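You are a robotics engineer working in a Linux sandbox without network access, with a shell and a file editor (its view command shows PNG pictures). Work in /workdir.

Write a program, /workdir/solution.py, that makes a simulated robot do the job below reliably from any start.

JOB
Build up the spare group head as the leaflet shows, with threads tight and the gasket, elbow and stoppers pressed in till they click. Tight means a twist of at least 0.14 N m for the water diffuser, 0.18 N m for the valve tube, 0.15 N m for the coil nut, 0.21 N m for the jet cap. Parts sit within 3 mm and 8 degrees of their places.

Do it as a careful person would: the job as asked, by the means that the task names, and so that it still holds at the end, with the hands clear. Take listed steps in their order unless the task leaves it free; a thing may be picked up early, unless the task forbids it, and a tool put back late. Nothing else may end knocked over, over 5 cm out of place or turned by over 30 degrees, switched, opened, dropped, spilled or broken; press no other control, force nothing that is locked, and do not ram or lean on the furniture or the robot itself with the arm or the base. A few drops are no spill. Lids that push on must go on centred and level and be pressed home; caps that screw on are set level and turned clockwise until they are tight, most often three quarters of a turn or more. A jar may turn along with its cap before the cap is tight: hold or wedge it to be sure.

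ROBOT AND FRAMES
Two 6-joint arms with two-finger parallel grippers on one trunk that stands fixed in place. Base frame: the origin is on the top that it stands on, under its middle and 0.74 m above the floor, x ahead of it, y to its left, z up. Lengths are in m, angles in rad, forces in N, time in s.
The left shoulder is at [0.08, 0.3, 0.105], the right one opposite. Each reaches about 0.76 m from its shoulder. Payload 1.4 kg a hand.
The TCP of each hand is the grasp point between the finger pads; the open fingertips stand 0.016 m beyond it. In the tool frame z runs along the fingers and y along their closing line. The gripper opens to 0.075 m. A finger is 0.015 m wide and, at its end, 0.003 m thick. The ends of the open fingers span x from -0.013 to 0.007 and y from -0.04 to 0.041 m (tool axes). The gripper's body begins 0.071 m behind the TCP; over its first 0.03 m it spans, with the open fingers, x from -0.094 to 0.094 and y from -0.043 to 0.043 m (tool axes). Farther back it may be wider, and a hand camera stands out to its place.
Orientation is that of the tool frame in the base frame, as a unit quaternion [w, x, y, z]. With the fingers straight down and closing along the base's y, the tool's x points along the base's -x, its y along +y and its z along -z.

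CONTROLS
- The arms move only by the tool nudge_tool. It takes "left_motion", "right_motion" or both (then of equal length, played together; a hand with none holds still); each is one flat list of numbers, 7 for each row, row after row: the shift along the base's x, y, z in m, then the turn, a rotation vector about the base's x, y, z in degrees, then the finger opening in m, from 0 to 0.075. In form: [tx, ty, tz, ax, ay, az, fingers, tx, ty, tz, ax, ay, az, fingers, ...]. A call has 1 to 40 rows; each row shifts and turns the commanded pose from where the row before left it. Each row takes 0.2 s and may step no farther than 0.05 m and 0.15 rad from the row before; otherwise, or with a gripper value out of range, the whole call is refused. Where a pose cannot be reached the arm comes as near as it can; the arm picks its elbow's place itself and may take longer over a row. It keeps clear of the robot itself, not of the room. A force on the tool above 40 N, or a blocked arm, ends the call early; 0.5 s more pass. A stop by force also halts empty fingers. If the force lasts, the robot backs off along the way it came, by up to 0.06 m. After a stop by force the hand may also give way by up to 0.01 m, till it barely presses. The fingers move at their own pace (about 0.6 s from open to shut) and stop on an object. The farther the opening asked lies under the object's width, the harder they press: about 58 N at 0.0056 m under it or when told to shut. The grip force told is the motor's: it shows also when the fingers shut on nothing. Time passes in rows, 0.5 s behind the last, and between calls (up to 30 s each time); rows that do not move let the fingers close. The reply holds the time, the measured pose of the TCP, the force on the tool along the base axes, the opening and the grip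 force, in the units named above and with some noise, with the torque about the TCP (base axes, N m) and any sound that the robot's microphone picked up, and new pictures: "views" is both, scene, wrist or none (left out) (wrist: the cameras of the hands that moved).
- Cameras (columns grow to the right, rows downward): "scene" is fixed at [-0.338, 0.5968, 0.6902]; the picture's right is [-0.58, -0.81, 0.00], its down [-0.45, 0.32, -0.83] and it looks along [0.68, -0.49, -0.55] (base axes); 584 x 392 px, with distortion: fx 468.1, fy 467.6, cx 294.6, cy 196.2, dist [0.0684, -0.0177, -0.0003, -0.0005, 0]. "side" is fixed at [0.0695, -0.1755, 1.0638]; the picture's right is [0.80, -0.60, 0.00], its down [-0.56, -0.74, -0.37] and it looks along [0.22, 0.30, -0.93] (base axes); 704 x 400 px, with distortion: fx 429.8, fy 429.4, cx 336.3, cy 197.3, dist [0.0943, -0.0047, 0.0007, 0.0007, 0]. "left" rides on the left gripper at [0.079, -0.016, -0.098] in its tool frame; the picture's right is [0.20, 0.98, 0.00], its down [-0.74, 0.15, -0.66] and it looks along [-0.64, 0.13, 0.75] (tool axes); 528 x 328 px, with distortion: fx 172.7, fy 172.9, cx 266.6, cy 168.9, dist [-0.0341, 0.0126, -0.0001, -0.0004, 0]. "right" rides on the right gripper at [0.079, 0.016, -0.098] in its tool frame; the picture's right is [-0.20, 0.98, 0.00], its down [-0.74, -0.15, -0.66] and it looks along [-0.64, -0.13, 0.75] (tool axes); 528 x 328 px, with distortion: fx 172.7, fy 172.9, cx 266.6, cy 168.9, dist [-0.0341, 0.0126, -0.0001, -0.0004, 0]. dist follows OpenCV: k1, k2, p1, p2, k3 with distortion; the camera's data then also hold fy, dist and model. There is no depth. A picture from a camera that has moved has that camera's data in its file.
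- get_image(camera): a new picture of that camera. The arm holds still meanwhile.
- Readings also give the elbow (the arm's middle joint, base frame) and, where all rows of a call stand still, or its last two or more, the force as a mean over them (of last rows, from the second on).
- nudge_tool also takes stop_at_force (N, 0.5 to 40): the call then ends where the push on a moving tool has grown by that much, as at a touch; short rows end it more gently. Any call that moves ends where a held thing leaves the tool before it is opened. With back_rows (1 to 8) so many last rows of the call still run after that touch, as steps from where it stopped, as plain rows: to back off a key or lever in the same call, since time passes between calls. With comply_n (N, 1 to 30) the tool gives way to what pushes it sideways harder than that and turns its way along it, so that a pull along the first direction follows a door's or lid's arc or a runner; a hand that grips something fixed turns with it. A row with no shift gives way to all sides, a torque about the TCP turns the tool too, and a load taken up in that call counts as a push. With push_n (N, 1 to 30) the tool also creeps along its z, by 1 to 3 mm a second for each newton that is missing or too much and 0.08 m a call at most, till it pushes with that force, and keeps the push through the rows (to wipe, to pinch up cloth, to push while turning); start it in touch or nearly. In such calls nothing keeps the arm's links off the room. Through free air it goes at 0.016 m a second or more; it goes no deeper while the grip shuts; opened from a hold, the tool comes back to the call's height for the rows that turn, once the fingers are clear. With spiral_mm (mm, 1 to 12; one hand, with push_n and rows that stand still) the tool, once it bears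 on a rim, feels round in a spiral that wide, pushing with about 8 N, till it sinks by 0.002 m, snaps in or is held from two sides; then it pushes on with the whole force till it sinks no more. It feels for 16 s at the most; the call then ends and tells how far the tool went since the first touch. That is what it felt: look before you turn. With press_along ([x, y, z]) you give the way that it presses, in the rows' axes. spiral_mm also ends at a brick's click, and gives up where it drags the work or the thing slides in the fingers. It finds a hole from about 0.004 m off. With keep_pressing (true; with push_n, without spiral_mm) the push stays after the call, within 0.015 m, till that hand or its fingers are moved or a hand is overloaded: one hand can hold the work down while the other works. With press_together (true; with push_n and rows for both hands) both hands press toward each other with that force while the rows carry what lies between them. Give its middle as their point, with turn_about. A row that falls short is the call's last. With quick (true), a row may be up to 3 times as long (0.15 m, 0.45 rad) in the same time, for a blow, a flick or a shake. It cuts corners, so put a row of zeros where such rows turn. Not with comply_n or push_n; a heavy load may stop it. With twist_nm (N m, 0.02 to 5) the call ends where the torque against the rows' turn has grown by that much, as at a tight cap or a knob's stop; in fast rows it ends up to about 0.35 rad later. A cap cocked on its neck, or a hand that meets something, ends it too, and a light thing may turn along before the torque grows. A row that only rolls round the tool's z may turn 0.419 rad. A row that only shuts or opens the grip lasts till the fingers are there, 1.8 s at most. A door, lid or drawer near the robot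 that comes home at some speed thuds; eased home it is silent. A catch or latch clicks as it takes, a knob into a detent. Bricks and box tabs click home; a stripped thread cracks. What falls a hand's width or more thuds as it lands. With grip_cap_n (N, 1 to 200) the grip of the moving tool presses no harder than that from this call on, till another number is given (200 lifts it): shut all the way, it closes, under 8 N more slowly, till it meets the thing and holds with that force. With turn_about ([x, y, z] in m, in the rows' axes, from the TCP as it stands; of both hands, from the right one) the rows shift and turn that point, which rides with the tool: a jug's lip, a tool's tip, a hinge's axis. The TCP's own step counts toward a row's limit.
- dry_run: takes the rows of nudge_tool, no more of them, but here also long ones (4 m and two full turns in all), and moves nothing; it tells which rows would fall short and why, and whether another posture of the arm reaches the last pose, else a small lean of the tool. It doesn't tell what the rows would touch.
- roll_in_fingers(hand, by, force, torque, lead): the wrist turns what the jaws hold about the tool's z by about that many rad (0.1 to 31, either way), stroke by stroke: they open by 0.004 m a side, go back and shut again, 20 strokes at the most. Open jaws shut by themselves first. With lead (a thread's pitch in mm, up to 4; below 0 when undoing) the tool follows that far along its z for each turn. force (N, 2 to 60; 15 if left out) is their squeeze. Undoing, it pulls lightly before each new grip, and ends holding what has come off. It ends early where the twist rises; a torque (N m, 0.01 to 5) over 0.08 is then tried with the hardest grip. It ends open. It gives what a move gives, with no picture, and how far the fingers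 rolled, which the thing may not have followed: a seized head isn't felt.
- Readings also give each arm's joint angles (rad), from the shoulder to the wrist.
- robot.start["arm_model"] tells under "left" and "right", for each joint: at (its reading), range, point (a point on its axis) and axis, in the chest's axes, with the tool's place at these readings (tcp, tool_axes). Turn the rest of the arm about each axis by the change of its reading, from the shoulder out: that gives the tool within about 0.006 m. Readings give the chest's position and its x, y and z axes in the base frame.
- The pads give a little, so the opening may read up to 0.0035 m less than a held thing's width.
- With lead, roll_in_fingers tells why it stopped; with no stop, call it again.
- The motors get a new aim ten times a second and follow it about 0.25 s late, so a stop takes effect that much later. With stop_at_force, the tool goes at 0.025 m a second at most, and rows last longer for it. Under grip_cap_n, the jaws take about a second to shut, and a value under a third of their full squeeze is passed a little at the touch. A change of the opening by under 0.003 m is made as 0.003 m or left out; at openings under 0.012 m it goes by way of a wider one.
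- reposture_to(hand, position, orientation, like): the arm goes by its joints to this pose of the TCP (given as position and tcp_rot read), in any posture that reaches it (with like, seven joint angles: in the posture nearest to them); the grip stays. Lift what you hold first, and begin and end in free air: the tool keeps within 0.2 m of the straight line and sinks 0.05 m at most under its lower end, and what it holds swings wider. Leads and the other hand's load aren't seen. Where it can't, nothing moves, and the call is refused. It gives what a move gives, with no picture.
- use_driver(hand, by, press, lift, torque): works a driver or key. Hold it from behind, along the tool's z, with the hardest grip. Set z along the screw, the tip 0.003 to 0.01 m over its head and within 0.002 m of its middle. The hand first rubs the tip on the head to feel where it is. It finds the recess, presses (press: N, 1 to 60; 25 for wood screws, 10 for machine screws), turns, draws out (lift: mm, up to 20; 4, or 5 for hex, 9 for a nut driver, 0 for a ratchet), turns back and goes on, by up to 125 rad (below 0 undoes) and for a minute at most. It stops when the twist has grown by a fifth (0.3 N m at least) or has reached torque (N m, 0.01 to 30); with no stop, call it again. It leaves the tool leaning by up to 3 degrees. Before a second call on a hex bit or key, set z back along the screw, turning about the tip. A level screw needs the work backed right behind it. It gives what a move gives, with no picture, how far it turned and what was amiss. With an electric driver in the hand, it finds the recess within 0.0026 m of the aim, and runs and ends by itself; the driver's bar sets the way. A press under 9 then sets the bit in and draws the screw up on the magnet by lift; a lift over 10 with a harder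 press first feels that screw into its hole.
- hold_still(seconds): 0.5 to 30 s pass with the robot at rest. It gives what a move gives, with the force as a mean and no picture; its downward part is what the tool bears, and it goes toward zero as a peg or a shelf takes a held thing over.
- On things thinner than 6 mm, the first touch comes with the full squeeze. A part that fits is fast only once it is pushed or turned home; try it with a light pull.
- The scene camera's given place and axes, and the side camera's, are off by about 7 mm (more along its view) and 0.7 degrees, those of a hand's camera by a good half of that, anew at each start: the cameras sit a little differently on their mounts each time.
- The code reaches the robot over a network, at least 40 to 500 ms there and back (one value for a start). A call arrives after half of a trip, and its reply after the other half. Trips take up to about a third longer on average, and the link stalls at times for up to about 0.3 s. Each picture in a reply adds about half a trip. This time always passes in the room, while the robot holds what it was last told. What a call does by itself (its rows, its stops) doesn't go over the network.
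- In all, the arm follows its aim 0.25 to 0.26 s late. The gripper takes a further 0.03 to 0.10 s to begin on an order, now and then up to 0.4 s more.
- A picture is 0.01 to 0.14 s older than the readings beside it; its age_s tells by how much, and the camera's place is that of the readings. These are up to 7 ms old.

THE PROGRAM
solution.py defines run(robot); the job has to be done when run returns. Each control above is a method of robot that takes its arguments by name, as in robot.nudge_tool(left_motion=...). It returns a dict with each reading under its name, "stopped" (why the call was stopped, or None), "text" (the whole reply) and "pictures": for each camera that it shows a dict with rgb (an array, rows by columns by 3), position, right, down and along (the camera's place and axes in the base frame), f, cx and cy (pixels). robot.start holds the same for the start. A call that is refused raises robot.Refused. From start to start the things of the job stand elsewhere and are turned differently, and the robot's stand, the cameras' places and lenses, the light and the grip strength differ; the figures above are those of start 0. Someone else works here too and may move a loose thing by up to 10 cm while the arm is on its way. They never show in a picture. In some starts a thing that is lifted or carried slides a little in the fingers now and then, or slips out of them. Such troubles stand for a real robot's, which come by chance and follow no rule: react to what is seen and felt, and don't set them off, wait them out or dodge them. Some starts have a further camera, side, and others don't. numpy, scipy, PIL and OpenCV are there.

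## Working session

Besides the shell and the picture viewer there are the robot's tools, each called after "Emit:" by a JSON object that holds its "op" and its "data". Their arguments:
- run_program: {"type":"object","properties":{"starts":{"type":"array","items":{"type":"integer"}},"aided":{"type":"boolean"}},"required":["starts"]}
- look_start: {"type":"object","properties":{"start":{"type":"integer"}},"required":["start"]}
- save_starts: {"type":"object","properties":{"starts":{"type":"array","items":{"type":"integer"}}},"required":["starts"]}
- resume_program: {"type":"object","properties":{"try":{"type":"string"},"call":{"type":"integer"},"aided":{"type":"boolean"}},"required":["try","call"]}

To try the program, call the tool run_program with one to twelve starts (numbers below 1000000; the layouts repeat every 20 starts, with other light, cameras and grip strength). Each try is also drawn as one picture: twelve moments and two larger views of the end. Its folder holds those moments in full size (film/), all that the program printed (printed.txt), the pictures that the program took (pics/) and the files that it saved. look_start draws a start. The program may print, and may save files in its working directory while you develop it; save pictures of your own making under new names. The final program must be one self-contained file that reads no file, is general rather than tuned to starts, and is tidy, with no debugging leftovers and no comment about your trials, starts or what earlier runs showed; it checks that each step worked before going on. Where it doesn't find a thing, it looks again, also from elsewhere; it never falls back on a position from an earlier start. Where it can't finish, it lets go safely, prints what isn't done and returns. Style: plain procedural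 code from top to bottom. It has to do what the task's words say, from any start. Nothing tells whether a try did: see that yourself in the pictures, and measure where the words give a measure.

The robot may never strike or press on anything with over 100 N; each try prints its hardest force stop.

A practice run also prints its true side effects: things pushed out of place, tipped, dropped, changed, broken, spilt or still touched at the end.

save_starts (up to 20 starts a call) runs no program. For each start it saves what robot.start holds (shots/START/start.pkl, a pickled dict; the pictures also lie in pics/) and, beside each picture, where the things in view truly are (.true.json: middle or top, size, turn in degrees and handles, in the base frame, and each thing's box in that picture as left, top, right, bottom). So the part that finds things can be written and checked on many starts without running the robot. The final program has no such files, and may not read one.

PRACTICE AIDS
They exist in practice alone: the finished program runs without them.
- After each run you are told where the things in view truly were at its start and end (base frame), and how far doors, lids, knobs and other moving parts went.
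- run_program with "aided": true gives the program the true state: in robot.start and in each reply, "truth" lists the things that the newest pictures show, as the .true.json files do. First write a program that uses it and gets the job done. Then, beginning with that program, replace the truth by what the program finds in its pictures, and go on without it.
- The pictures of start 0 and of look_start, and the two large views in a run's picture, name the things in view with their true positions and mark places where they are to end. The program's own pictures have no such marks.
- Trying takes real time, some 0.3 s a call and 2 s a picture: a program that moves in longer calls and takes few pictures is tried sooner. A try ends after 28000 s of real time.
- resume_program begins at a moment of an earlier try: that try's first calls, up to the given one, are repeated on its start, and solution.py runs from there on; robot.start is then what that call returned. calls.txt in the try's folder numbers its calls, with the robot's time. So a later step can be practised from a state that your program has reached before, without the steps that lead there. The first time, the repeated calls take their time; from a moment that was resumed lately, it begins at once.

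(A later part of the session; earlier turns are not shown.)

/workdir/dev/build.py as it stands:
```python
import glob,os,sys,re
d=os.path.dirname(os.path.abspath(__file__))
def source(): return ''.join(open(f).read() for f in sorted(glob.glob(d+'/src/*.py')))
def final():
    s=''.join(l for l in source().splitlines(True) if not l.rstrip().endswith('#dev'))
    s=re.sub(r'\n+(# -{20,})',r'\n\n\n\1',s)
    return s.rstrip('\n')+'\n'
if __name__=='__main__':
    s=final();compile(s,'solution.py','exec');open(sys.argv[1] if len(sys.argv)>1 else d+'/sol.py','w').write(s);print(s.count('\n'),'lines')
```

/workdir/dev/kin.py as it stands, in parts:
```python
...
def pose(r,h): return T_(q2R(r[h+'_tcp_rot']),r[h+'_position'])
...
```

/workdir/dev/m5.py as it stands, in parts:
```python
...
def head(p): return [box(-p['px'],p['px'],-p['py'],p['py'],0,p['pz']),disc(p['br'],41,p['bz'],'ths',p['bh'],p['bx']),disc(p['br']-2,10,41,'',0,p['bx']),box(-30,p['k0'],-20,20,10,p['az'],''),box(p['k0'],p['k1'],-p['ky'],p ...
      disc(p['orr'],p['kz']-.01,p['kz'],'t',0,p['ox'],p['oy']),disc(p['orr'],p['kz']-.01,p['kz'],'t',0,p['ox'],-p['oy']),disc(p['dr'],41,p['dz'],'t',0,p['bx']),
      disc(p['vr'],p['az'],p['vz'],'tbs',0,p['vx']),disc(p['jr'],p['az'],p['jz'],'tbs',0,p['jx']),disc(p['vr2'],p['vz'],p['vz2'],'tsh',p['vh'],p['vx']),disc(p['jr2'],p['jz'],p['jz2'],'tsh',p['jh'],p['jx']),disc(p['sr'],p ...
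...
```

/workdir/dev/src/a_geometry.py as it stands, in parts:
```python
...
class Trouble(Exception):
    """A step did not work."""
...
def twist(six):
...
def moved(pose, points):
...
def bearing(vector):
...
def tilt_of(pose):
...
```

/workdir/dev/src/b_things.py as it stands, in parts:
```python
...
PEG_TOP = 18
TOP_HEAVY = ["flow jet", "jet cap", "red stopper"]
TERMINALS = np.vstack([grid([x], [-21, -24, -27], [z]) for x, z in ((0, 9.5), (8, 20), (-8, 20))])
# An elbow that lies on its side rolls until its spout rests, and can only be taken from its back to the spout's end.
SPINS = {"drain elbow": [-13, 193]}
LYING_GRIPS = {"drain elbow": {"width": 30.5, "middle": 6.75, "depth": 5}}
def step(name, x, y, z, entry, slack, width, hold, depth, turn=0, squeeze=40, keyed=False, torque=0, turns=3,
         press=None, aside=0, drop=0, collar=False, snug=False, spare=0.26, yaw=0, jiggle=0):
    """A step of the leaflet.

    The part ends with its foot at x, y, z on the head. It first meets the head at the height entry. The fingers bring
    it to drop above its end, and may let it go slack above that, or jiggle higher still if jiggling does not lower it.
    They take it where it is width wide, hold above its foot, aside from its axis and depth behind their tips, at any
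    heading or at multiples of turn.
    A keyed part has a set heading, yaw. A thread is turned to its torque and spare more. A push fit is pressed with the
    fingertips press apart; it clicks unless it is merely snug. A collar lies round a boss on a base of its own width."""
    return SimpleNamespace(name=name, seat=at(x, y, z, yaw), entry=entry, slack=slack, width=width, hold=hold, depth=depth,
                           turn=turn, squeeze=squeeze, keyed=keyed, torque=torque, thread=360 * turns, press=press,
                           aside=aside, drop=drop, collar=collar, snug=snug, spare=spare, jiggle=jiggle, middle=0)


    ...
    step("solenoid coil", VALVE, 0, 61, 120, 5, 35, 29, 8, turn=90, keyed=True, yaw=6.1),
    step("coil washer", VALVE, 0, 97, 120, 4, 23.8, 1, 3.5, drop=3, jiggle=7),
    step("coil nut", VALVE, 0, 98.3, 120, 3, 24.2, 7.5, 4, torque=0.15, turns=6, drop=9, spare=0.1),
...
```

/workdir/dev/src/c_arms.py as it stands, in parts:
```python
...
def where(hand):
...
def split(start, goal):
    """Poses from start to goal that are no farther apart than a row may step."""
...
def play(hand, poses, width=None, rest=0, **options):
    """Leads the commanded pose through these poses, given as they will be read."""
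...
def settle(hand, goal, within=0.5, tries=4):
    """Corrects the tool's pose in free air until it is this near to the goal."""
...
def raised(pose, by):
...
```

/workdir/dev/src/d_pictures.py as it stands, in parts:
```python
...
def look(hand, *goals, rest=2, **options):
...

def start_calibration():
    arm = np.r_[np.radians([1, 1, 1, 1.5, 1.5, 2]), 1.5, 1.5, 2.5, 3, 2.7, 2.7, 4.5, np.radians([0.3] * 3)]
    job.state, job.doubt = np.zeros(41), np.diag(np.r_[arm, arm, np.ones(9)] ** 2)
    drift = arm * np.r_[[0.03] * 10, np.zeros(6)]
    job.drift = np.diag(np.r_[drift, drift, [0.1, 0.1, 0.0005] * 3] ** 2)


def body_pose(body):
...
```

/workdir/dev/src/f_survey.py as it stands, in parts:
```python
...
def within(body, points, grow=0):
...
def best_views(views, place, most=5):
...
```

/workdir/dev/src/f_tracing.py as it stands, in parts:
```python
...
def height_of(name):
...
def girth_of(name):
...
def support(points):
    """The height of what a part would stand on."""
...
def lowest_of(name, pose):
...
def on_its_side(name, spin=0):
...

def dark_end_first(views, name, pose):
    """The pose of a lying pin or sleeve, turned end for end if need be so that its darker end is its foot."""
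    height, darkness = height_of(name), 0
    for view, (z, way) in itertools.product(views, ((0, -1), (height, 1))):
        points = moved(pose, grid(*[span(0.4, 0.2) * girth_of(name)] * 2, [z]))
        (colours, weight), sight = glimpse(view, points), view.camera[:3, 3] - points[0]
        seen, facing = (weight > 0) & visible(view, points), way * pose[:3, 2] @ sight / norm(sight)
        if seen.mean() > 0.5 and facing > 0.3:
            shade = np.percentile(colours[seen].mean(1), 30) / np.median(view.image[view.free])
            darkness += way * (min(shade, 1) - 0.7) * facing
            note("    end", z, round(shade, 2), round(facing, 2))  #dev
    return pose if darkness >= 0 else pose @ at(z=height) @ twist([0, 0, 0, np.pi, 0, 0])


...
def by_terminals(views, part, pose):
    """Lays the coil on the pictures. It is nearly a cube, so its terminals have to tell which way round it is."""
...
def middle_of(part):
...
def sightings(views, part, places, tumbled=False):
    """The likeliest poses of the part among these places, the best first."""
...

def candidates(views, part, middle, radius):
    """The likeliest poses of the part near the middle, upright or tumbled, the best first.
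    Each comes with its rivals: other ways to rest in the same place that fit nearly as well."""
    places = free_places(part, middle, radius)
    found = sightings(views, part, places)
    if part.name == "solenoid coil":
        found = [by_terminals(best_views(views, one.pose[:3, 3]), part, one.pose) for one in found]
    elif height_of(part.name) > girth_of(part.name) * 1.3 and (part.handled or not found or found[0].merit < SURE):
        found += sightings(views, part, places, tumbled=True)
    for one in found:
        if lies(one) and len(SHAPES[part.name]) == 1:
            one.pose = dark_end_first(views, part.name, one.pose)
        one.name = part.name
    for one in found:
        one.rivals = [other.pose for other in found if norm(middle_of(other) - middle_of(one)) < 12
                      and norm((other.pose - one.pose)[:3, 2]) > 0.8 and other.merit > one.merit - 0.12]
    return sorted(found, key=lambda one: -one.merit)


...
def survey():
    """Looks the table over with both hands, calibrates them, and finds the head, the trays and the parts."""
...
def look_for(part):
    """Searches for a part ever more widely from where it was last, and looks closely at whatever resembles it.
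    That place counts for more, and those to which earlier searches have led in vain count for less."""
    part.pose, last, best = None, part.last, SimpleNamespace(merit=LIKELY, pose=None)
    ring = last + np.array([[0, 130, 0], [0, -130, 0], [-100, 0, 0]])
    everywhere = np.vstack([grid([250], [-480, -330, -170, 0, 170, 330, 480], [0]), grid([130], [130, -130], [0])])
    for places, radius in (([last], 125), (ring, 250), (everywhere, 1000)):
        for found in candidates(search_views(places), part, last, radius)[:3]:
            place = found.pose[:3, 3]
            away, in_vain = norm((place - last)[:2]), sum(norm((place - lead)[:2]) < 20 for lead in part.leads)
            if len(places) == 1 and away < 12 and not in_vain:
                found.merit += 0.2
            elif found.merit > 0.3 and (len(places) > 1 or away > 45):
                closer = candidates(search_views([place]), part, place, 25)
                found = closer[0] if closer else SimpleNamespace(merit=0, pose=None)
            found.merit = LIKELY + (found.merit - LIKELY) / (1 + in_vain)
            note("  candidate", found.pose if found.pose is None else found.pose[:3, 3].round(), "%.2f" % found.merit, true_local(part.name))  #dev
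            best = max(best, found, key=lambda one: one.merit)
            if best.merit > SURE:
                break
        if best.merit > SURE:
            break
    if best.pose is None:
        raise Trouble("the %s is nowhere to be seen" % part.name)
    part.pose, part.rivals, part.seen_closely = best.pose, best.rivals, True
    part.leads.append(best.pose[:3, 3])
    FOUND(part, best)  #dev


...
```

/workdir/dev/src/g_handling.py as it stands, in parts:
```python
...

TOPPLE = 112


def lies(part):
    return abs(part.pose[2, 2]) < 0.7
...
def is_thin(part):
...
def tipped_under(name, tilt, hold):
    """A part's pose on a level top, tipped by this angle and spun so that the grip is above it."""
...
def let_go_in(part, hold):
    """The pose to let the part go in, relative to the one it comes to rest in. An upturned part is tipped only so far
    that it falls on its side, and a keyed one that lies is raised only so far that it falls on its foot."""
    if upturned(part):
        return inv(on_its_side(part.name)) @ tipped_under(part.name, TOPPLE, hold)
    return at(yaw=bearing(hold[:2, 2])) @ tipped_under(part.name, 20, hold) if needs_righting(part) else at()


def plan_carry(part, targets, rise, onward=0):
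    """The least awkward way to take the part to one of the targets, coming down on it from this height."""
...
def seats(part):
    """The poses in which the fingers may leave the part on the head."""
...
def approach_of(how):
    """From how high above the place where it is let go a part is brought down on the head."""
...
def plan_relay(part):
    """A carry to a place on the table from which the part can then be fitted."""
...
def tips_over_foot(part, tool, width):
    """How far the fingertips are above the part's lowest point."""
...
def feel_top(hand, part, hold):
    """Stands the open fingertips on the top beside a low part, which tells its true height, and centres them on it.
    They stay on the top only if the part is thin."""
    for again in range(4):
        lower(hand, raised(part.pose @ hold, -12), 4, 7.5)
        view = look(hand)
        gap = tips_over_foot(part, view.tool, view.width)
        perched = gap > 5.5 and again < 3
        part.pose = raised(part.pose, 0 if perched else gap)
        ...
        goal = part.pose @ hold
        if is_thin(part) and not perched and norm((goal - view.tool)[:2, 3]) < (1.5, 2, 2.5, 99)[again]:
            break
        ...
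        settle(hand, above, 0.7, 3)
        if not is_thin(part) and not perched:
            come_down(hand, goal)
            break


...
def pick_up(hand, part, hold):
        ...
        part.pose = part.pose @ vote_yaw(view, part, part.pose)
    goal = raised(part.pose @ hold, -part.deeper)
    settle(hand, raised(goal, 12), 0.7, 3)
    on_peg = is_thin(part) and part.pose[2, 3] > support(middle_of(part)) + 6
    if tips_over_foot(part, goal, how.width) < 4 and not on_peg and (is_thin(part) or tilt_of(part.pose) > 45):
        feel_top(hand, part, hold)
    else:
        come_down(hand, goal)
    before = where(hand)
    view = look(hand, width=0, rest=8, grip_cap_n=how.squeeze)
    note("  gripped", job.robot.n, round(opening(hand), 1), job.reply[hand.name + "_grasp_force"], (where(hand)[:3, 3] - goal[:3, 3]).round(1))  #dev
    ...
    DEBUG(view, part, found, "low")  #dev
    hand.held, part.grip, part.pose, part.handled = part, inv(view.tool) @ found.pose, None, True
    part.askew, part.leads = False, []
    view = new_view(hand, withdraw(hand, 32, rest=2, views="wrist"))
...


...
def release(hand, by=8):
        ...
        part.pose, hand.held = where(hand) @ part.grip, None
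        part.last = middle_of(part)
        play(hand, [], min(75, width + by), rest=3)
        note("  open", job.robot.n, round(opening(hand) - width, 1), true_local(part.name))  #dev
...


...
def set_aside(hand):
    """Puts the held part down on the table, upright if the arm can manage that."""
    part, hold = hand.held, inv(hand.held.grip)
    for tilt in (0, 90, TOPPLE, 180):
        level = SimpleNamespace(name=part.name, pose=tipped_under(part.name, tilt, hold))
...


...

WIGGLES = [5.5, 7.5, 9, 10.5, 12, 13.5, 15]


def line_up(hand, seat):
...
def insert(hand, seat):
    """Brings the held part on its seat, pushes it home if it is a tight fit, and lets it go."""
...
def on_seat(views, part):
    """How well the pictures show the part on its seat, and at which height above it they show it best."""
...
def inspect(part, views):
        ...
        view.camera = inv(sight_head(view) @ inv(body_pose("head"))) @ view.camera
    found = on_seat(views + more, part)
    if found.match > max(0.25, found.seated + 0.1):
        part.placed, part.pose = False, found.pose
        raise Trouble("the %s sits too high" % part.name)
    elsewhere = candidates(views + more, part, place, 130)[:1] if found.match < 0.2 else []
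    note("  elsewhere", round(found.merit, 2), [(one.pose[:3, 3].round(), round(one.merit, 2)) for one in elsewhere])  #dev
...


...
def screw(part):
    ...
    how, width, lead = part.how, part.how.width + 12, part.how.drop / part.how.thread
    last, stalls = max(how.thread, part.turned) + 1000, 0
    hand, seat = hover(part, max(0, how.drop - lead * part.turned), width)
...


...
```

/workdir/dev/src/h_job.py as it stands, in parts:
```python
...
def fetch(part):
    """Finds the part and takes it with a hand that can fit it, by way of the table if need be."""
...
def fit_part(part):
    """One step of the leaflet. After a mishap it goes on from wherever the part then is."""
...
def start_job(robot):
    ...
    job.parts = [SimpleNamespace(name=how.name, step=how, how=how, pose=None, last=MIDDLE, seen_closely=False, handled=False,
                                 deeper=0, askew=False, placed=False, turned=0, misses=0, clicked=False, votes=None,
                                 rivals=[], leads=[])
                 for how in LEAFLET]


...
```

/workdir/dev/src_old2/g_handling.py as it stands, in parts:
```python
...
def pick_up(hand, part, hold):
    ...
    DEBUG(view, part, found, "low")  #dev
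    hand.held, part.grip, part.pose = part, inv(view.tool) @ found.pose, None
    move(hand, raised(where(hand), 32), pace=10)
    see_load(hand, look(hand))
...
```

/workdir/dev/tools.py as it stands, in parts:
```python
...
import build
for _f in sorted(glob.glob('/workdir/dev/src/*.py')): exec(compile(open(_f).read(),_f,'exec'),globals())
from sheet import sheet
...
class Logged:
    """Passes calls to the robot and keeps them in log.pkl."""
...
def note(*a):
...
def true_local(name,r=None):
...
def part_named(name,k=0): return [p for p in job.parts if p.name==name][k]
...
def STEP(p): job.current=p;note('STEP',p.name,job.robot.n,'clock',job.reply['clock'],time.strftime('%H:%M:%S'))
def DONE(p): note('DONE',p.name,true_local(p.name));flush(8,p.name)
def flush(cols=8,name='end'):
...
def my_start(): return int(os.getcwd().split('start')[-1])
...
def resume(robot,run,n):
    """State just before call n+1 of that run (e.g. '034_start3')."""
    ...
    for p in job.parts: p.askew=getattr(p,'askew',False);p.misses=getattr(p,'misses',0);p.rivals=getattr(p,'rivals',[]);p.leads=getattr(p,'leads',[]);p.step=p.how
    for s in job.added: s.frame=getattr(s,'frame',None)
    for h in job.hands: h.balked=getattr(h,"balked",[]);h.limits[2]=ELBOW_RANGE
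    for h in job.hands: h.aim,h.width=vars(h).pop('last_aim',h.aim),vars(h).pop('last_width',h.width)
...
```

Emit:
{"op": "resume_program", "data": {"try": "062_start94", "call": 526, "aided": true}}

```text
start 94: the program ran to its end; ended at 943 s after 2 calls; force stops 0; side effects: none; picture: runs/065_start94/film.png
truly, at the start (base frame, m): spare group head middle [0.247, 0.061, 0.028], turned -173.0 degrees; shower cup middle [0.253, 0.387, 0.016], turned -90.0 degrees; valve seal middle [0.243, 0.31, 0.02], turned -90.0 degrees; valve plunger middle [0.282, 0.325, 0.02], turned 87.0 degrees; solenoid coil middle [0.354, 0.275, 0.024], turned -90.0 degrees; coil washer middle [0.246, -0.167, 0.019], turned -90.0 degrees; flow jet middle [0.299, -0.278, 0.017], turned -10.0 degrees; jet strainer middle [0.353, -0.273, 0.017], turned -58.0 degrees; copper ring middle [0.356, -0.23, 0.019], turned -90.0 degrees; water diffuser middle [0.246, 0.253, 0.012], turned -90.0 degrees; blue gasket middle [0.343, 0.383, 0.01], turned -90.0 degrees; valve tube middle [0.301, 0.25, 0.041], turned -90.0 degrees; coil nut middle [0.301, -0.167, 0.011], turned -90.0 degrees; drain elbow middle [0.358, -0.167, 0.017], turned -90.0 degrees; jet cap middle [0.299, -0.391, 0.013], turned -70.0 degrees; red stopper middle [0.368, -0.347, 0.016], turned 97.0 degrees
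truly, at the end (base frame, m): spare group head middle [0.247, 0.061, 0.028], turned -173.0 degrees; shower cup middle [0.318, 0.069, 0.05], turned 177.0 degrees; valve seal middle [0.239, 0.06, 0.049], turned -157.0 degrees; valve plunger middle [0.239, 0.06, 0.062], turned 25.0 degrees; solenoid coil middle [0.238, 0.065, 0.079], turned -166.0 degrees; coil washer middle [0.246, -0.167, 0.019], turned -90.0 degrees; flow jet middle [0.184, 0.054, 0.051], turned 136.0 degrees; jet strainer middle [0.184, 0.053, 0.059], turned -160.0 degrees; copper ring middle [0.184, 0.053, 0.049], turned 175.0 degrees; water diffuser middle [0.319, 0.069, 0.05], turned -142.0 degrees; blue gasket middle [0.319, 0.069, 0.046], turned 97.0 degrees; valve tube middle [0.239, 0.06, 0.085], turned -86.0 degrees; coil nut middle [0.301, -0.167, 0.011], turned -90.0 degrees; drain elbow middle [0.358, -0.167, 0.017], turned -90.0 degrees; jet cap middle [0.184, 0.053, 0.063], turned 31.0 degrees; red stopper middle [0.368, -0.347, 0.016], turned 97.0 degrees
{'text': "clock: 942.9\nleft_position: [0.2394, -0.172, 0.0362]\nleft_tcp_rot: [0.118, 0.573, 0.807, -0.087]\nleft_wrist_force: [0.2, -0.4, -0.1]\nleft_mean force: [0.21, -0.62, -0.7]\nleft_wrist_torque: [0.02, -0.04, 0.0]\nleft_width: 0.0356\nleft_grasp_force: 0.0\nleft_joint angles: [1.206, 0.894, 0.0, 0.883, 1.073, 1.557, -0.028]\nleft_elbow: [0.1409, 0.0891, 0.2701]\nright_position: [0.2227, -0.4636, 0.1701]\nright_tcp_rot: [0.067, 0.41, 0.909, -0.021]\nright_wrist_force: [0.0, -0.8, 0.2]\nright_mean force: [0.24, 0.26, -0.35]\nright_wrist_torque: [0.01, 0.01, -0.02]\nright_width: 0.0408\nright_grasp_force: 0.0\nright_joint angles: [-0.805, -0.103, 0.0, 1.728, 1.377, 1.559, 0.044]\nright_elbow: [0.0551, -0.2951, 0.3682]\nleft joints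 allow a turn about the tool's z of: [2.094, -2.094]\nchest position: [-0.0, -0.0001, 0.1049]\nchest axes: [[1.0, 0.0, 0.0], [0.0, 1.0, 0.0], [0.0, 0.0, 1.0]]", 'left_position': [0.2394, -0.172, 0.0362], 'left_tcp_rot': [0.118, 0.573, 0.807, -0.087], 'left_wrist_force': [0.2, -0.4, -0.1], 'left_mean force': [0.21, -0.62, -0.7], 'left_wrist_torque': [0.02, -0.04, 0.0], 'left_width': 0.0356, 'left_grasp_force': 0.0, 'left_joint angles': [1.206, 0.894, 0.0, 0.883, 1.073, 1.557, -0.028], 'left_elbow': [0.1409, 0.0891, 0.2701], "left joints allow a turn about the tool's z of": [2.094, -2.094]}
   spare group head [0.247, 0.061, 0.028] -173.0 0 [0.0, 0.056]
   coil washer [0.246, -0.167, 0.019] -90.0 0 [0.018, 0.02]
   coil nut [0.301, -0.167, 0.011] -90.0 0 [0.006, 0.016]
   drain elbow [0.358, -0.167, 0.017] -90.0 0 [0.006, 0.027]
   red stopper [0.368, -0.347, 0.016] 97.0 0 [0.006, 0.026]
   spare group head [0.247, 0.061, 0.028] -173.0 0 [0.0, 0.056]
   coil washer [0.246, -0.167, 0.019] -90.0 0 [0.018, 0.02]
   coil nut [0.301, -0.167, 0.011] -90.0 0 [0.006, 0.016]
   drain elbow [0.358, -0.167, 0.017] -90.0 0 [0.006, 0.027]
   red stopper [0.368, -0.347, 0.016] 97.0 0 [0.006, 0.026]
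```

```bash
cd /workdir; ls runs | tail -2; ls runs/065_start94/pics; python - <<'E'
import cv2,glob,numpy as np
f=sorted(glob.glob('runs/065_start94/pics/*left.png'))[0]
ims=[cv2.resize(cv2.rotate(cv2.imread(g),cv2.ROTATE_180)[100:290,150:400],None,fx=2.4,fy=2.4,interpolation=cv2.INTER_CUBIC) for g in ('runs/062_start94/pics/570_left.png',f,'runs/062_start94/pics/578_left.png')]
cv2.imwrite('/tmp/m.png',np.hstack(ims))
E
```

```text
064_start94
065_start94
579_left.json
579_left.png
580_scene.json
580_scene.png
```

View /tmp/m.png

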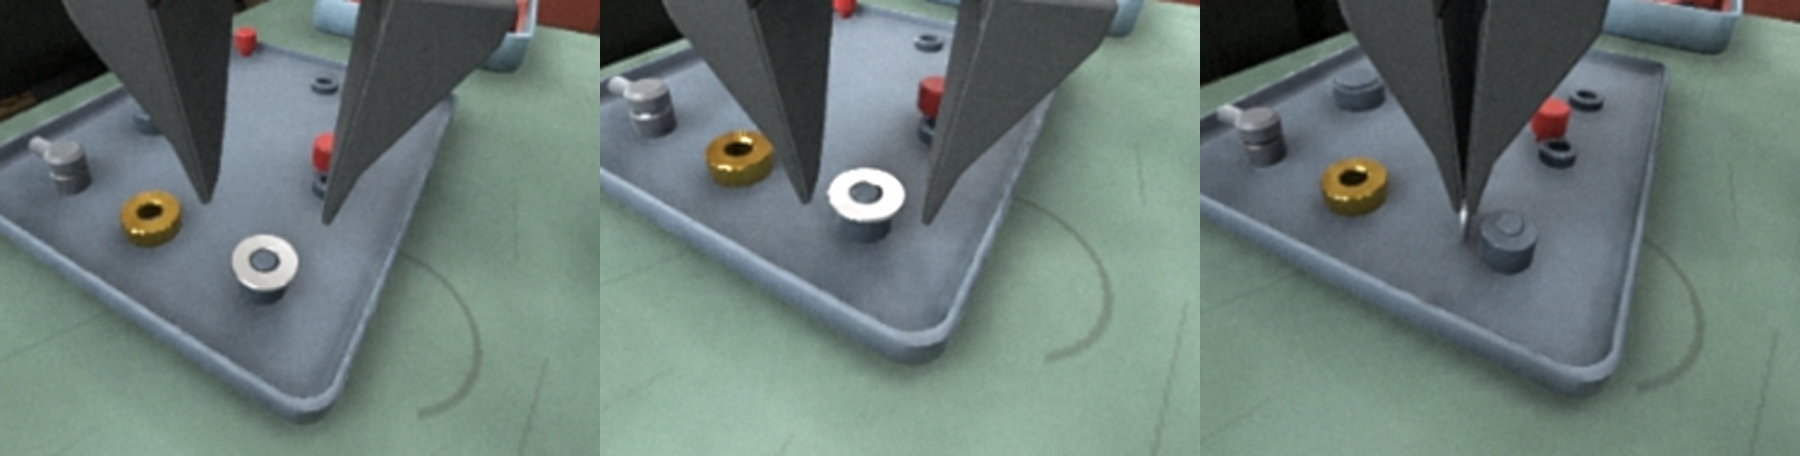

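```bash
cd /workdir; cp -r dev/src dev/src_old12; python - <<'E'
import re
def sub(f,a,b,n=1):
    p='dev/src/'+f+'.py';s=open(p).read();assert s.count(a)==n,(f,a,s.count(a));open(p,'w').write(s.replace(a,b))
sub('b_things','TOP_HEAVY = ["flow jet", "jet cap", "red stopper"]\n','TOP_HEAVY = ["flow jet", "jet cap", "red stopper"]\n# These go on one way up only, though their two faces look alike.\nTWO_FACED = ["water diffuser", "coil nut"]\n')
sub('b_things','spare=0.26, yaw=0, jiggle=0):','spare=0.26, yaw=0, jiggle=0, deeper=0):')
sub('b_things','''    They take it where it is width wide, hold above its foot, aside from its axis and depth behind their tips, at any
    heading or at multiples of turn.''','''    They take it where it is width wide, hold above its foot, aside from its axis and depth behind their tips (deeper
    more if it lies on a peg), at any heading or at multiples of turn.''')
sub('b_things','spare=spare, jiggle=jiggle, middle=0)','spare=spare, jiggle=jiggle, deeper=deeper,\n                           middle=0)')
sub('b_things','drop=3, jiggle=7),','drop=3, jiggle=7, deeper=1.2),')
sub('f_tracing','''def dark_end_first(views, name, pose):''','''def end_for_end(name, pose):
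    return pose @ at(z=height_of(name)) @ twist([0, 0, 0, np.pi, 0, 0])


def dark_end_first(views, name, pose):''')
sub('f_tracing','''else pose @ at(z=height) @ twist([0, 0, 0, np.pi, 0, 0])''','''else end_for_end(name, pose)''')
sub('f_tracing','''def candidates(views, part, middle, radius):''','''def note_socket(part):
    """Notes where in its tray a part is taken from, since its empty socket may later look like some other part."""
    job.sockets += [(part.name, tray, moved(inv(body_pose(tray)), middle_of(part)))
                    for tray in ("left tray", "right tray") if within(tray, middle_of(part))]


def is_socket(name, place):
    """Whether this is the empty socket of a part of another name."""
    return any(owner != name and norm((moved(body_pose(tray), spot) - place)[:2]) < 8 for owner, tray, spot in job.sockets)


def candidates(views, part, middle, radius):''')
sub('f_tracing','''    found = sightings(views, part, places)
    if part.name == "solenoid coil":
        found = [by_terminals(best_views(views, one.pose[:3, 3]), part, one.pose) for one in found]
    elif height_of(part.name) > girth_of(part.name) * 1.3 and (part.handled or not found or found[0].merit < SURE):
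        found += sightings(views, part, places, tumbled=True)
    for one in found:
        if lies(one) and len(SHAPES[part.name]) == 1:
            one.pose = dark_end_first(views, part.name, one.pose)
        one.name = part.name
''','''    found, tall = sightings(views, part, places), height_of(part.name) > girth_of(part.name) * 1.3
    if part.name == "solenoid coil":
        found = [by_terminals(best_views(views, one.pose[:3, 3]), part, one.pose) for one in found]
    elif part.handled and girth_of(part.name) < 20 or tall and (not found or found[0].merit < SURE):
        found += sightings(views, part, places, tumbled=True)
    for one in found:
        one.name = part.name
        one.merit -= 0.2 * is_socket(part.name, middle_of(one))
        if lies(one) and not tall:
            one.merit -= 0.06
            one.pose = one.pose if one.pose[:3, 2] @ part.axis >= 0 else end_for_end(part.name, one.pose)
        elif lies(one) and len(SHAPES[part.name]) == 1:
            one.pose = dark_end_first(views, part.name, one.pose)
''')
sub('f_tracing','''    part.pose, part.rivals, part.seen_closely = best.pose, best.rivals, True
''','''    part.pose, part.rivals, part.seen_closely, part.tumbled = best.pose, best.rivals, True, part.handled
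''')
sub('g_handling','''TOPPLE = 112


def lies''','''def topple_of(name):
    """The tilt from which a part falls on its side, and not back on its head."""
    return 100 if name in TWO_FACED else 112


def lies''')
sub('g_handling','tipped_under(part.name, TOPPLE, hold)','tipped_under(part.name, topple_of(part.name), hold)')
sub('g_handling','for tilt in (0, 90, TOPPLE, 180):','for tilt in (0, 90, topple_of(part.name), 180):')
sub('g_handling','''    They stay on the top only if the part is thin."""
''','''    They stay on the top only if the part is thin and lies flat."""
    flat = is_thin(part) and not lies(part)
''')
sub('g_handling','if is_thin(part) and not perched and norm','if flat and not perched and norm')
sub('g_handling','if not is_thin(part) and not perched:','if not flat and not perched:')
sub('g_handling','''    goal = raised(part.pose @ hold, -part.deeper)
    settle(hand, raised(goal, 12), 0.7, 3)
    on_peg = is_thin(part) and part.pose[2, 3] > support(middle_of(part)) + 6
    if tips_over_foot(part, goal, how.width) < 4 and not on_peg and (is_thin(part) or tilt_of(part.pose) > 45):
''','''    aloft = lowest_of(part.name, part.pose) > support(middle_of(part)) + 6
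    on_peg = is_thin(part) and aloft
    goal = raised(part.pose @ hold, -part.deeper * on_peg)
    settle(hand, raised(goal, 12), 0.7, 3)
    if tips_over_foot(part, goal, how.width) < 4 and not aloft and (is_thin(part) or tilt_of(part.pose) > 45):
''')
sub('g_handling','''    before = where(hand)
    view = look(hand, width=0''','''    if not part.handled:
        note_socket(part)
    before, part.handled = where(hand), True
    view = look(hand, width=0''')
sub('g_handling','''    hand.held, part.grip, part.pose, part.handled = part, inv(view.tool) @ found.pose, None, True
''','''    hand.held, part.grip, part.pose = part, inv(view.tool) @ found.pose, None
''')
sub('g_handling','''        part.last = middle_of(part)
        play(hand, [], min(75, width + by), rest=3)''','''        part.last, part.axis = middle_of(part), part.pose[:3, 2]
        play(hand, [], min(75, width + by), rest=3)''')
sub('g_handling','''    found = on_seat(views + more, part)
    if found.match > max(0.25, found.seated + 0.1):''','''    found = on_seat(views + more, part)
    if part.name in TWO_FACED and part.tumbled and part.turned >= part.how.thread + OVERRUN and found.match > 0.2:
        part.placed, part.pose = False, end_for_end(part.name, found.pose)
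        raise Trouble("the %s is upside down" % part.name)
    if found.match > max(0.25, found.seated + 0.1):''')
sub('g_handling','WIGGLES = [5.5, 7.5, 9, 10.5, 12, 13.5, 15]\n','WIGGLES = [5.5, 7.5, 9, 10.5, 12, 13.5, 15]\nOVERRUN = 1000\n')
sub('g_handling','max(how.thread, part.turned) + 1000, 0','max(how.thread, part.turned) + OVERRUN, 0')
sub('h_job','''    start_calibration()
    job.hands''','''    job.sockets = []
    start_calibration()
    job.hands''')
sub('h_job','''                                 deeper=0, askew=False, placed=False, turned=0, misses=0, clicked=False, votes=None,
                                 rivals=[], leads=[])''','''                                 deeper=how.deeper, askew=False, placed=False, turned=0, misses=0, clicked=False, votes=None,
                                 rivals=[], leads=[], tumbled=False, axis=np.array([0, 0, 1]))''')
p='dev/tools.py';s=open(p).read()
s=s.replace("    for s in job.added: s.frame=getattr(s,'frame',None)\n    for h in job.hands: h.balked","    job.sockets=getattr(job,'sockets',[])\n    for p in job.parts: p.tumbled=getattr(p,'tumbled',False);p.axis=getattr(p,'axis',np.array([0,0,1]))\n    for s in job.added: s.frame=getattr(s,'frame',None)\n    for h in job.hands: h.balked")
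open(p,'w').write(s)
E
cat dev/sol_dev.py; ls runs/*/snaps.pkl | tail -12
cat > dev/t64.py <<'E'
from tools import *
import glob
for run in [os.path.basename(os.path.dirname(f)) for f in sorted(glob.glob('/workdir/runs/05*/snaps.pkl'))][-30:]:
    d='/workdir/runs/'+run
    st=[l for l in open(d+'/notes.txt') if l.startswith('STEP water')]
    if not st or not os.path.exists(d+'/ground.pkl'): continue
    resume(None,run,int(st[0].split()[3]))
    for name in TWO_FACED:
        part=part_named(name);t=time.time();keep=part.pose
        part.pose=end_for_end(name,raised(body_pose('head')@part.how.seat,part.how.drop))
        try:
            pl=plan_relay(part);print(run,name,pl.hand.name,'cost %.1f'%pl.cost,'lean %.0f'%tilt_of(pl.hold),pl.target[:3,3].round(),'tilt %.0f'%tilt_of(pl.target),'%.1fs'%(time.time()-t),end=' | ')
            part.pose=at(*pl.target[:2,3],0,bearing(pl.target[:2,2]))@on_its_side(name)
            p2=plan_carry(part,seats(part),approach_of(part.how)+8);print('then %.1f'%p2.cost)
        except Trouble as e: print(run,name,e)
        part.pose=keep
    cnt=globals().get('cnt',0)+1
    if cnt>=4: break
E
cd dev; timeout 100 python t64.py
```

```text
import sys; sys.path.insert(0,'/workdir/dev')
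import tools
def run(robot): tools.dev_run(robot)
runs/056_start72/snaps.pkl
runs/056_start73/snaps.pkl
runs/056_start74/snaps.pkl
runs/056_start75/snaps.pkl
runs/056_start78/snaps.pkl
runs/056_start80/snaps.pkl
runs/056_start82/snaps.pkl
runs/056_start83/snaps.pkl
runs/057_start80/snaps.pkl
runs/058_start74/snaps.pkl
runs/060_start92/snaps.pkl
runs/061_start92/snaps.pkl
052_start44 water diffuser left cost 55.7 lean 40 [156. 177.  16.] tilt 100 5.5s | then 36.5
052_start44 coil nut left cost 55.2 lean 40 [ 145. -125.   13.] tilt 100 9.0s | then 30.5
052_start47 water diffuser left cost 57.2 lean 40 [197. 120.  16.] tilt 100 4.9s | then 33.6
052_start47 coil nut left cost 55.7 lean 40 [198. 121.  13.] tilt 100 8.4s | then 32.3
052_start56 water diffuser right cost 54.9 lean 40 [197. -95.  16.] tilt 100 4.9s | then 31.6
052_start56 coil nut left cost 55.2 lean 40 [ 145. -125.   14.] tilt 100 9.2s | then 30.4
052_start57 water diffuser right cost 55.7 lean 40 [ 206. -125.   16.] tilt 100 6.8s | then 31.5
052_start57 coil nut left cost 54.8 lean 40 [ 145. -125.   13.] tilt 100 11.0s | then 29.0
```

```bash
cd /workdir; cat > solution.py <<'E'
import sys; sys.path.insert(0,'/workdir/dev')
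import tools
from tools import *
def run(robot):
    k=my_start()
    try:
        start_job(Logged(robot));survey()
        if k==95:
            p=job.parts[0];STEP(p);fit_part(p);DONE(p)
        elif k==57:
            p=job.parts[0];p.pose=end_for_end(p.name,p.pose);STEP(p);fit_part(p);DONE(p)
        else:
            p=part_named('coil washer');STEP(p)
            hand,seat=fetch(p);note('held',true_local(p.name))
            set_aside(hand);flush(8,'a')
            p=part_named('coil nut');STEP(p);p.pose=end_for_end(p.name,p.pose)
            hand,seat=fetch(p);note('held',true_local(p.name));DONE(p)
    except Exception: note('FAILED',traceback.format_exc()[-1500:])
    finally: flush();note('END',job.robot.n,job.reply['clock'])
E
```

```text
(no output)
```

Emit:
{"op": "run_program", "data": {"starts": [95,57,94], "aided": true}}

```text
start 95: the program ran to its end; ended at 222 s after 95 calls; force stops 0; side effects: none; picture: runs/066_start95/film.png
truly, at the start (base frame, m): spare group head middle [0.233, 0.05, 0.028], turned 47.0 degrees; shower cup middle [0.253, 0.387, 0.016], turned -90.0 degrees; valve seal middle [0.243, 0.31, 0.02], turned -90.0 degrees; valve plunger middle [0.301, 0.307, 0.02], turned -90.0 degrees; solenoid coil middle [0.354, 0.275, 0.024], turned -90.0 degrees; coil washer middle [0.246, -0.167, 0.019], turned -90.0 degrees; flow jet middle [0.307, -0.244, 0.017], turned -86.0 degrees; jet strainer middle [0.312, -0.314, 0.017], turned 72.0 degrees; copper ring middle [0.356, -0.23, 0.019], turned -90.0 degrees; water diffuser middle [0.246, 0.253, 0.012], turned -90.0 degrees; blue gasket middle [0.343, 0.383, 0.01], turned -90.0 degrees; valve tube middle [0.301, 0.25, 0.041], turned -90.0 degrees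; coil nut middle [0.301, -0.167, 0.011], turned -90.0 degrees; drain elbow middle [0.358, -0.167, 0.017], turned -90.0 degrees; jet cap middle [0.353, -0.303, 0.019], turned -90.0 degrees; red stopper middle [0.347, -0.39, 0.01], turned -175.0 degrees
truly, at the end (base frame, m): spare group head middle [0.233, 0.05, 0.028], turned 47.0 degrees; shower cup middle [0.253, 0.387, 0.016], turned -90.0 degrees; valve seal middle [0.243, 0.31, 0.02], turned -90.0 degrees; valve plunger middle [0.301, 0.307, 0.02], turned -90.0 degrees; solenoid coil middle [0.354, 0.275, 0.024], turned -90.0 degrees; coil washer middle [0.246, -0.167, 0.019], turned -90.0 degrees; flow jet middle [0.307, -0.244, 0.017], turned -86.0 degrees; jet strainer middle [0.312, -0.314, 0.017], turned 72.0 degrees; copper ring middle [0.356, -0.23, 0.019], turned -90.0 degrees; water diffuser middle [0.184, -0.003, 0.05], turned -138.0 degrees; blue gasket middle [0.343, 0.383, 0.01], turned -90.0 degrees; valve tube middle [0.301, 0.25, 0.041], turned -90.0 degrees; coil nut middle [0.301, -0.167, 0.011], turned -90.0 degrees; drain elbow middle [0.358, -0.167, 0.017], turned -90.0 degrees; jet cap middle [0.353, -0.303, 0.019], turned -90.0 degrees; red stopper middle [0.347, -0.39, 0.01], turned -175.0 degrees

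start 57: the program ran to its end; ended at 373 s after 185 calls; force stops 1, the hardest at 40 N; side effects: none; picture: runs/066_start57/film.png
truly, at the start (base frame, m): spare group head middle [0.225, -0.005, 0.028], turned 0.0 degrees; shower cup middle [0.253, 0.287, 0.016], turned -90.0 degrees; valve seal middle [0.243, 0.21, 0.02], turned -90.0 degrees; valve plunger middle [0.352, 0.217, 0.02], turned -175.0 degrees; solenoid coil middle [0.354, 0.175, 0.024], turned -90.0 degrees; coil washer middle [0.246, -0.267, 0.019], turned -90.0 degrees; flow jet middle [0.321, -0.41, 0.017], turned -136.0 degrees; jet strainer middle [0.278, -0.359, 0.017], turned -163.0 degrees; copper ring middle [0.356, -0.33, 0.019], turned -90.0 degrees; water diffuser middle [0.246, 0.153, 0.012], turned -90.0 degrees; blue gasket middle [0.343, 0.283, 0.01], turned -90.0 degrees; valve tube middle [0.301, 0.15, 0.041], turned -90.0 degrees; coil nut middle [0.301, -0.267, 0.011], turned -90.0 degrees; drain elbow middle [0.358, -0.267, 0.017], turned -90.0 degrees; jet cap middle [0.352, -0.483, 0.013], turned -77.0 degrees; red stopper middle [0.281, -0.49, 0.01], turned -29.0 degrees
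truly, at the end (base frame, m): spare group head middle [0.225, -0.005, 0.028], turned 0.0 degrees; shower cup middle [0.253, 0.287, 0.016], turned -90.0 degrees; valve seal middle [0.243, 0.21, 0.02], turned -90.0 degrees; valve plunger middle [0.352, 0.217, 0.02], turned -175.0 degrees; solenoid coil middle [0.354, 0.175, 0.024], turned -90.0 degrees; coil washer middle [0.246, -0.267, 0.019], turned -90.0 degrees; flow jet middle [0.321, -0.41, 0.017], turned -136.0 degrees; jet strainer middle [0.278, -0.359, 0.017], turned -163.0 degrees; copper ring middle [0.356, -0.33, 0.019], turned -90.0 degrees; water diffuser middle [0.153, -0.005, 0.05], turned -113.0 degrees; blue gasket middle [0.343, 0.283, 0.01], turned -90.0 degrees; valve tube middle [0.301, 0.15, 0.041], turned -90.0 degrees; coil nut middle [0.301, -0.267, 0.011], turned -90.0 degrees; drain elbow middle [0.358, -0.267, 0.017], turned -90.0 degrees; jet cap middle [0.352, -0.483, 0.013], turned -77.0 degrees; red stopper middle [0.281, -0.49, 0.01], turned -29.0 degrees

start 94: the program ran to its end; ended at 223 s after 86 calls; force stops 0; side effects: group nut is still touched; picture: runs/066_start94/film.png
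truly, at the start (base frame, m): spare group head middle [0.247, 0.061, 0.028], turned -173.0 degrees; shower cup middle [0.253, 0.387, 0.016], turned -90.0 degrees; valve seal middle [0.243, 0.31, 0.02], turned -90.0 degrees; valve plunger middle [0.282, 0.325, 0.02], turned 87.0 degrees; solenoid coil middle [0.354, 0.275, 0.024], turned -90.0 degrees; coil washer middle [0.246, -0.167, 0.019], turned -90.0 degrees; flow jet middle [0.299, -0.278, 0.017], turned -10.0 degrees; jet strainer middle [0.353, -0.273, 0.017], turned -58.0 degrees; copper ring middle [0.356, -0.23, 0.019], turned -90.0 degrees; water diffuser middle [0.246, 0.253, 0.012], turned -90.0 degrees; blue gasket middle [0.343, 0.383, 0.01], turned -90.0 degrees; valve tube middle [0.301, 0.25, 0.041], turned -90.0 degrees; coil nut middle [0.301, -0.167, 0.011], turned -90.0 degrees; drain elbow middle [0.358, -0.167, 0.017], turned -90.0 degrees; jet cap middle [0.299, -0.391, 0.013], turned -70.0 degrees; red stopper middle [0.368, -0.347, 0.016], turned 97.0 degrees
truly, at the end (base frame, m): spare group head middle [0.247, 0.061, 0.028], turned -173.0 degrees; shower cup middle [0.253, 0.387, 0.016], turned -90.0 degrees; valve seal middle [0.243, 0.31, 0.02], turned -90.0 degrees; valve plunger middle [0.282, 0.325, 0.02], turned 87.0 degrees; solenoid coil middle [0.354, 0.275, 0.024], turned -90.0 degrees; coil washer middle [0.171, -0.201, 0.001], turned -105.0 degrees; flow jet middle [0.299, -0.278, 0.017], turned -11.0 degrees; jet strainer middle [0.353, -0.274, 0.017], turned -58.0 degrees; copper ring middle [0.356, -0.231, 0.019], turned -90.0 degrees; water diffuser middle [0.246, 0.253, 0.012], turned -90.0 degrees; blue gasket middle [0.343, 0.383, 0.01], turned -90.0 degrees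; valve tube middle [0.301, 0.25, 0.041], turned -90.0 degrees; coil nut middle [0.175, -0.08, 0.039], turned -71.0 degrees; drain elbow middle [0.358, -0.168, 0.017], turned -90.0 degrees; jet cap middle [0.299, -0.391, 0.013], turned -70.0 degrees; red stopper middle [0.368, -0.348, 0.016], turned 97.0 degrees
```

```bash
cd /workdir/runs; for k in 95 57 94; do echo "== $k"; sed -n '/^STEP/,$p' 066_start$k/notes.txt | grep -v -E '^  (low|stroke|   obs| obs|tighten|crept|#)|^   obs' | cut -c1-170 | head -70; done
```

```text
== 95
STEP water diffuser 22 clock 55.1 18:43:17
 plan 22 left cost 0.0 lean 0 direct
  pick m0.59 n91 err [ 5.6 -1.9  1. ] yaw 90 tilt 0.0/0
  gripped 28 28.6 35.7 [ 0.1 -0.6 -1. ]
TROUBLE 29 stopped in row 5 (left hand): the held thing left the tool; the commanded pose is now the measured one <156.0 130.4 z6-18 y-132 t0>
  candidate [250. 252.   6.] 1.09 <156.0 130.4 z6-18 y-132 t0>
  found water diffuser [250. 252.  12.] tilt 0 merit 1.09
 plan 35 left cost 0.0 lean 0 direct
  pick m0.58 n91 err [ 6.  -1.4  0.6] yaw 85 tilt 0.1/0
  gripped 43 28.6 34.0 [-0.4  0.2 -1. ]
  held [0. 0.]:0.43 m0.43 n69 err [ 6.3 -1.1  1.3] yaw 84 tilt 0.9/0
  held [0. 0.]:0.30 m0.30 n69 err [ 2.3 -0.8  4.8] yaw 84 tilt 0.1/1
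  held [0. 0.]:0.37 m0.37 n68 err [ 2.3 -1.3  3.7] yaw 84 tilt 0.4/1
  over 51 <-72.2 -1.7 z56-68 y175 t1>
  held up 55 [0.  0.1 0.6] lag 7.0 <-72.2 -0.3 z48-59 y175 t0>
  open 57 7.8 <-72.2 -0.3 z48-59 y175 t0>
  tight after 1086
DONE water diffuser <-72.2 -0.3 z44-56 y175 t0>
END 95 222.3
== 57
STEP water diffuser 22 clock 61.0 18:42:01
 plan 22 right cost 57.5 lean 140 [ 205.91 -125.     16.24]
  pick m0.54 n98 err [12.2 -7.4  1.4] yaw -90 tilt 180.0/0
  feel 4.9 m0.25 n98 err [  7.3 -11.2   6.7] yaw -90 tilt 180.0/0
  gripped 41 29.1 36.4 [-5.3 -3.6  5.2]
  held [ 0.  -2.5]:0.37 m0.02 n57 err [  6.7 -10.    7.5] yaw -90 tilt 178.6/1
TROUBLE 43 stopped in row 14 (right hand): the held thing left the tool; the commanded pose is now the measured one <-55.0 -95.0 z0-12 y-120 t0>
  candidate [ 169. -108.   -1.] 0.72 <-55.0 -95.0 z0-12 y-120 t0>
  found water diffuser [ 169. -108.    5.] tilt 0 merit 0.72
 plan 49 right cost 0.0 lean 0 direct
  pick m0.57 n95 err [-0.6 -5.9  1.1] yaw 120 tilt 0.1/0
TROUBLE 61 stopped in row 1 (right hand): the force on the tool passed its limit at 40 N (the readings are from after the stop); the commanded pose is now the measured on
  candidate [ 168. -111.   -0.] 0.56 <-56.0 -99.0 z0-12 y-120 t0>
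  found water diffuser [ 168. -111.    6.] tilt 0 merit 0.56
 plan 67 right cost 0.0 lean 0 direct
  pick m0.55 n95 err [ 0.1 -5.9  0.3] yaw 120 tilt 0.1/0
  gripped 79 29.1 36.7 [-0.2  0.1 -1.2]
  held [0. 0.]:0.43 m0.43 n77 err [-0.8 -5.9  1.2] yaw 120 tilt 0.8/0
  held [0. 0.]:0.40 m0.40 n77 err [ 4.1 -4.   2.2] yaw 121 tilt 0.1/0
  held [0. 0.]:0.28 m0.28 n75 err [ 3.8 -3.6  2.3] yaw 121 tilt 0.2/0
  over 87 <-74.0 -1.0 z58-70 y-112 t1>
  held up 91 [ 0.2  0.8 -0.5] lag 5.7 <-72.0 0.0 z48-59 y-113 t0>
  open 93 7.8 <-72.0 0.0 z48-59 y-113 t0>
  tight after 1083
DONE water diffuser <-72.0 0.0 z44-56 y-113 t0>
END 185 373.2
== 94
STEP coil washer 22 clock 56.5 18:43:28
 plan 22 left cost 4.2 lean 15 direct
  pick m0.64 n82 err [4.2 1.7 1. ] yaw 90 tilt 0.0/0
  gripped 30 21.3 35.0 [ 1.2 -1.1  2.2]
  held [0. 0.]:0.48 m0.48 n66 err [4.8 1.2 0.9] yaw 94 tilt 0.7/1
held <27.8 226.3 z55-57 y79 t1>
  held [0. 0.]:0.35 m0.35 n66 err [ 4.5 -0.4  1.4] yaw 95 tilt 0.8/1
  open 41 20.0 <107.4 250.8 z0-2 y68 t0>
STEP coil nut 42 clock 118.9 18:44:24
 plan 42 left cost 64.1 lean 140 [179.63 -73.32  13.39]
  pick m0.58 n80 err [4.3 3.8 0.6] yaw -90 tilt 179.9/0
  feel 3.4 m0.38 n92 err [-0.   7.7  2.8] yaw -90 tilt 179.9/0
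  gripped 61 22.1 35.6 [-4.6  4.4  1.6]
  held [3.5 0. ]:0.39 m0.19 n42 err [0.9 8.6 2.9] yaw -92 tilt 178.8/2
  held [0. 0.]:0.39 m0.39 n42 err [1.9 4.2 4.2] yaw -93 tilt 100.7/79
  open 70 20.0 <89.6 131.1 z-5-28 y101 t90>
  candidate [181. -78.  12.] 0.75 <89.6 131.1 z-5-28 y101 t90>
  found coil nut [176. -80.  12.] tilt 90 merit 0.75
 plan 75 left cost 30.6 lean 55 direct
  pick m0.44 n89 err [1.3 1.3 0.5] yaw -87 tilt 89.9/90
  gripped 85 22.1 36.5 [ 0.3  0.1 -0.6]
  held [ 0. -0.]:0.30 m0.30 n75 err [1.5 1.5 1.4] yaw -88 tilt 90.4/90
held <88.6 131.2 z22-55 y102 t90>
DONE coil nut <88.6 131.2 z22-55 y102 t90>
END 86 222.5
```

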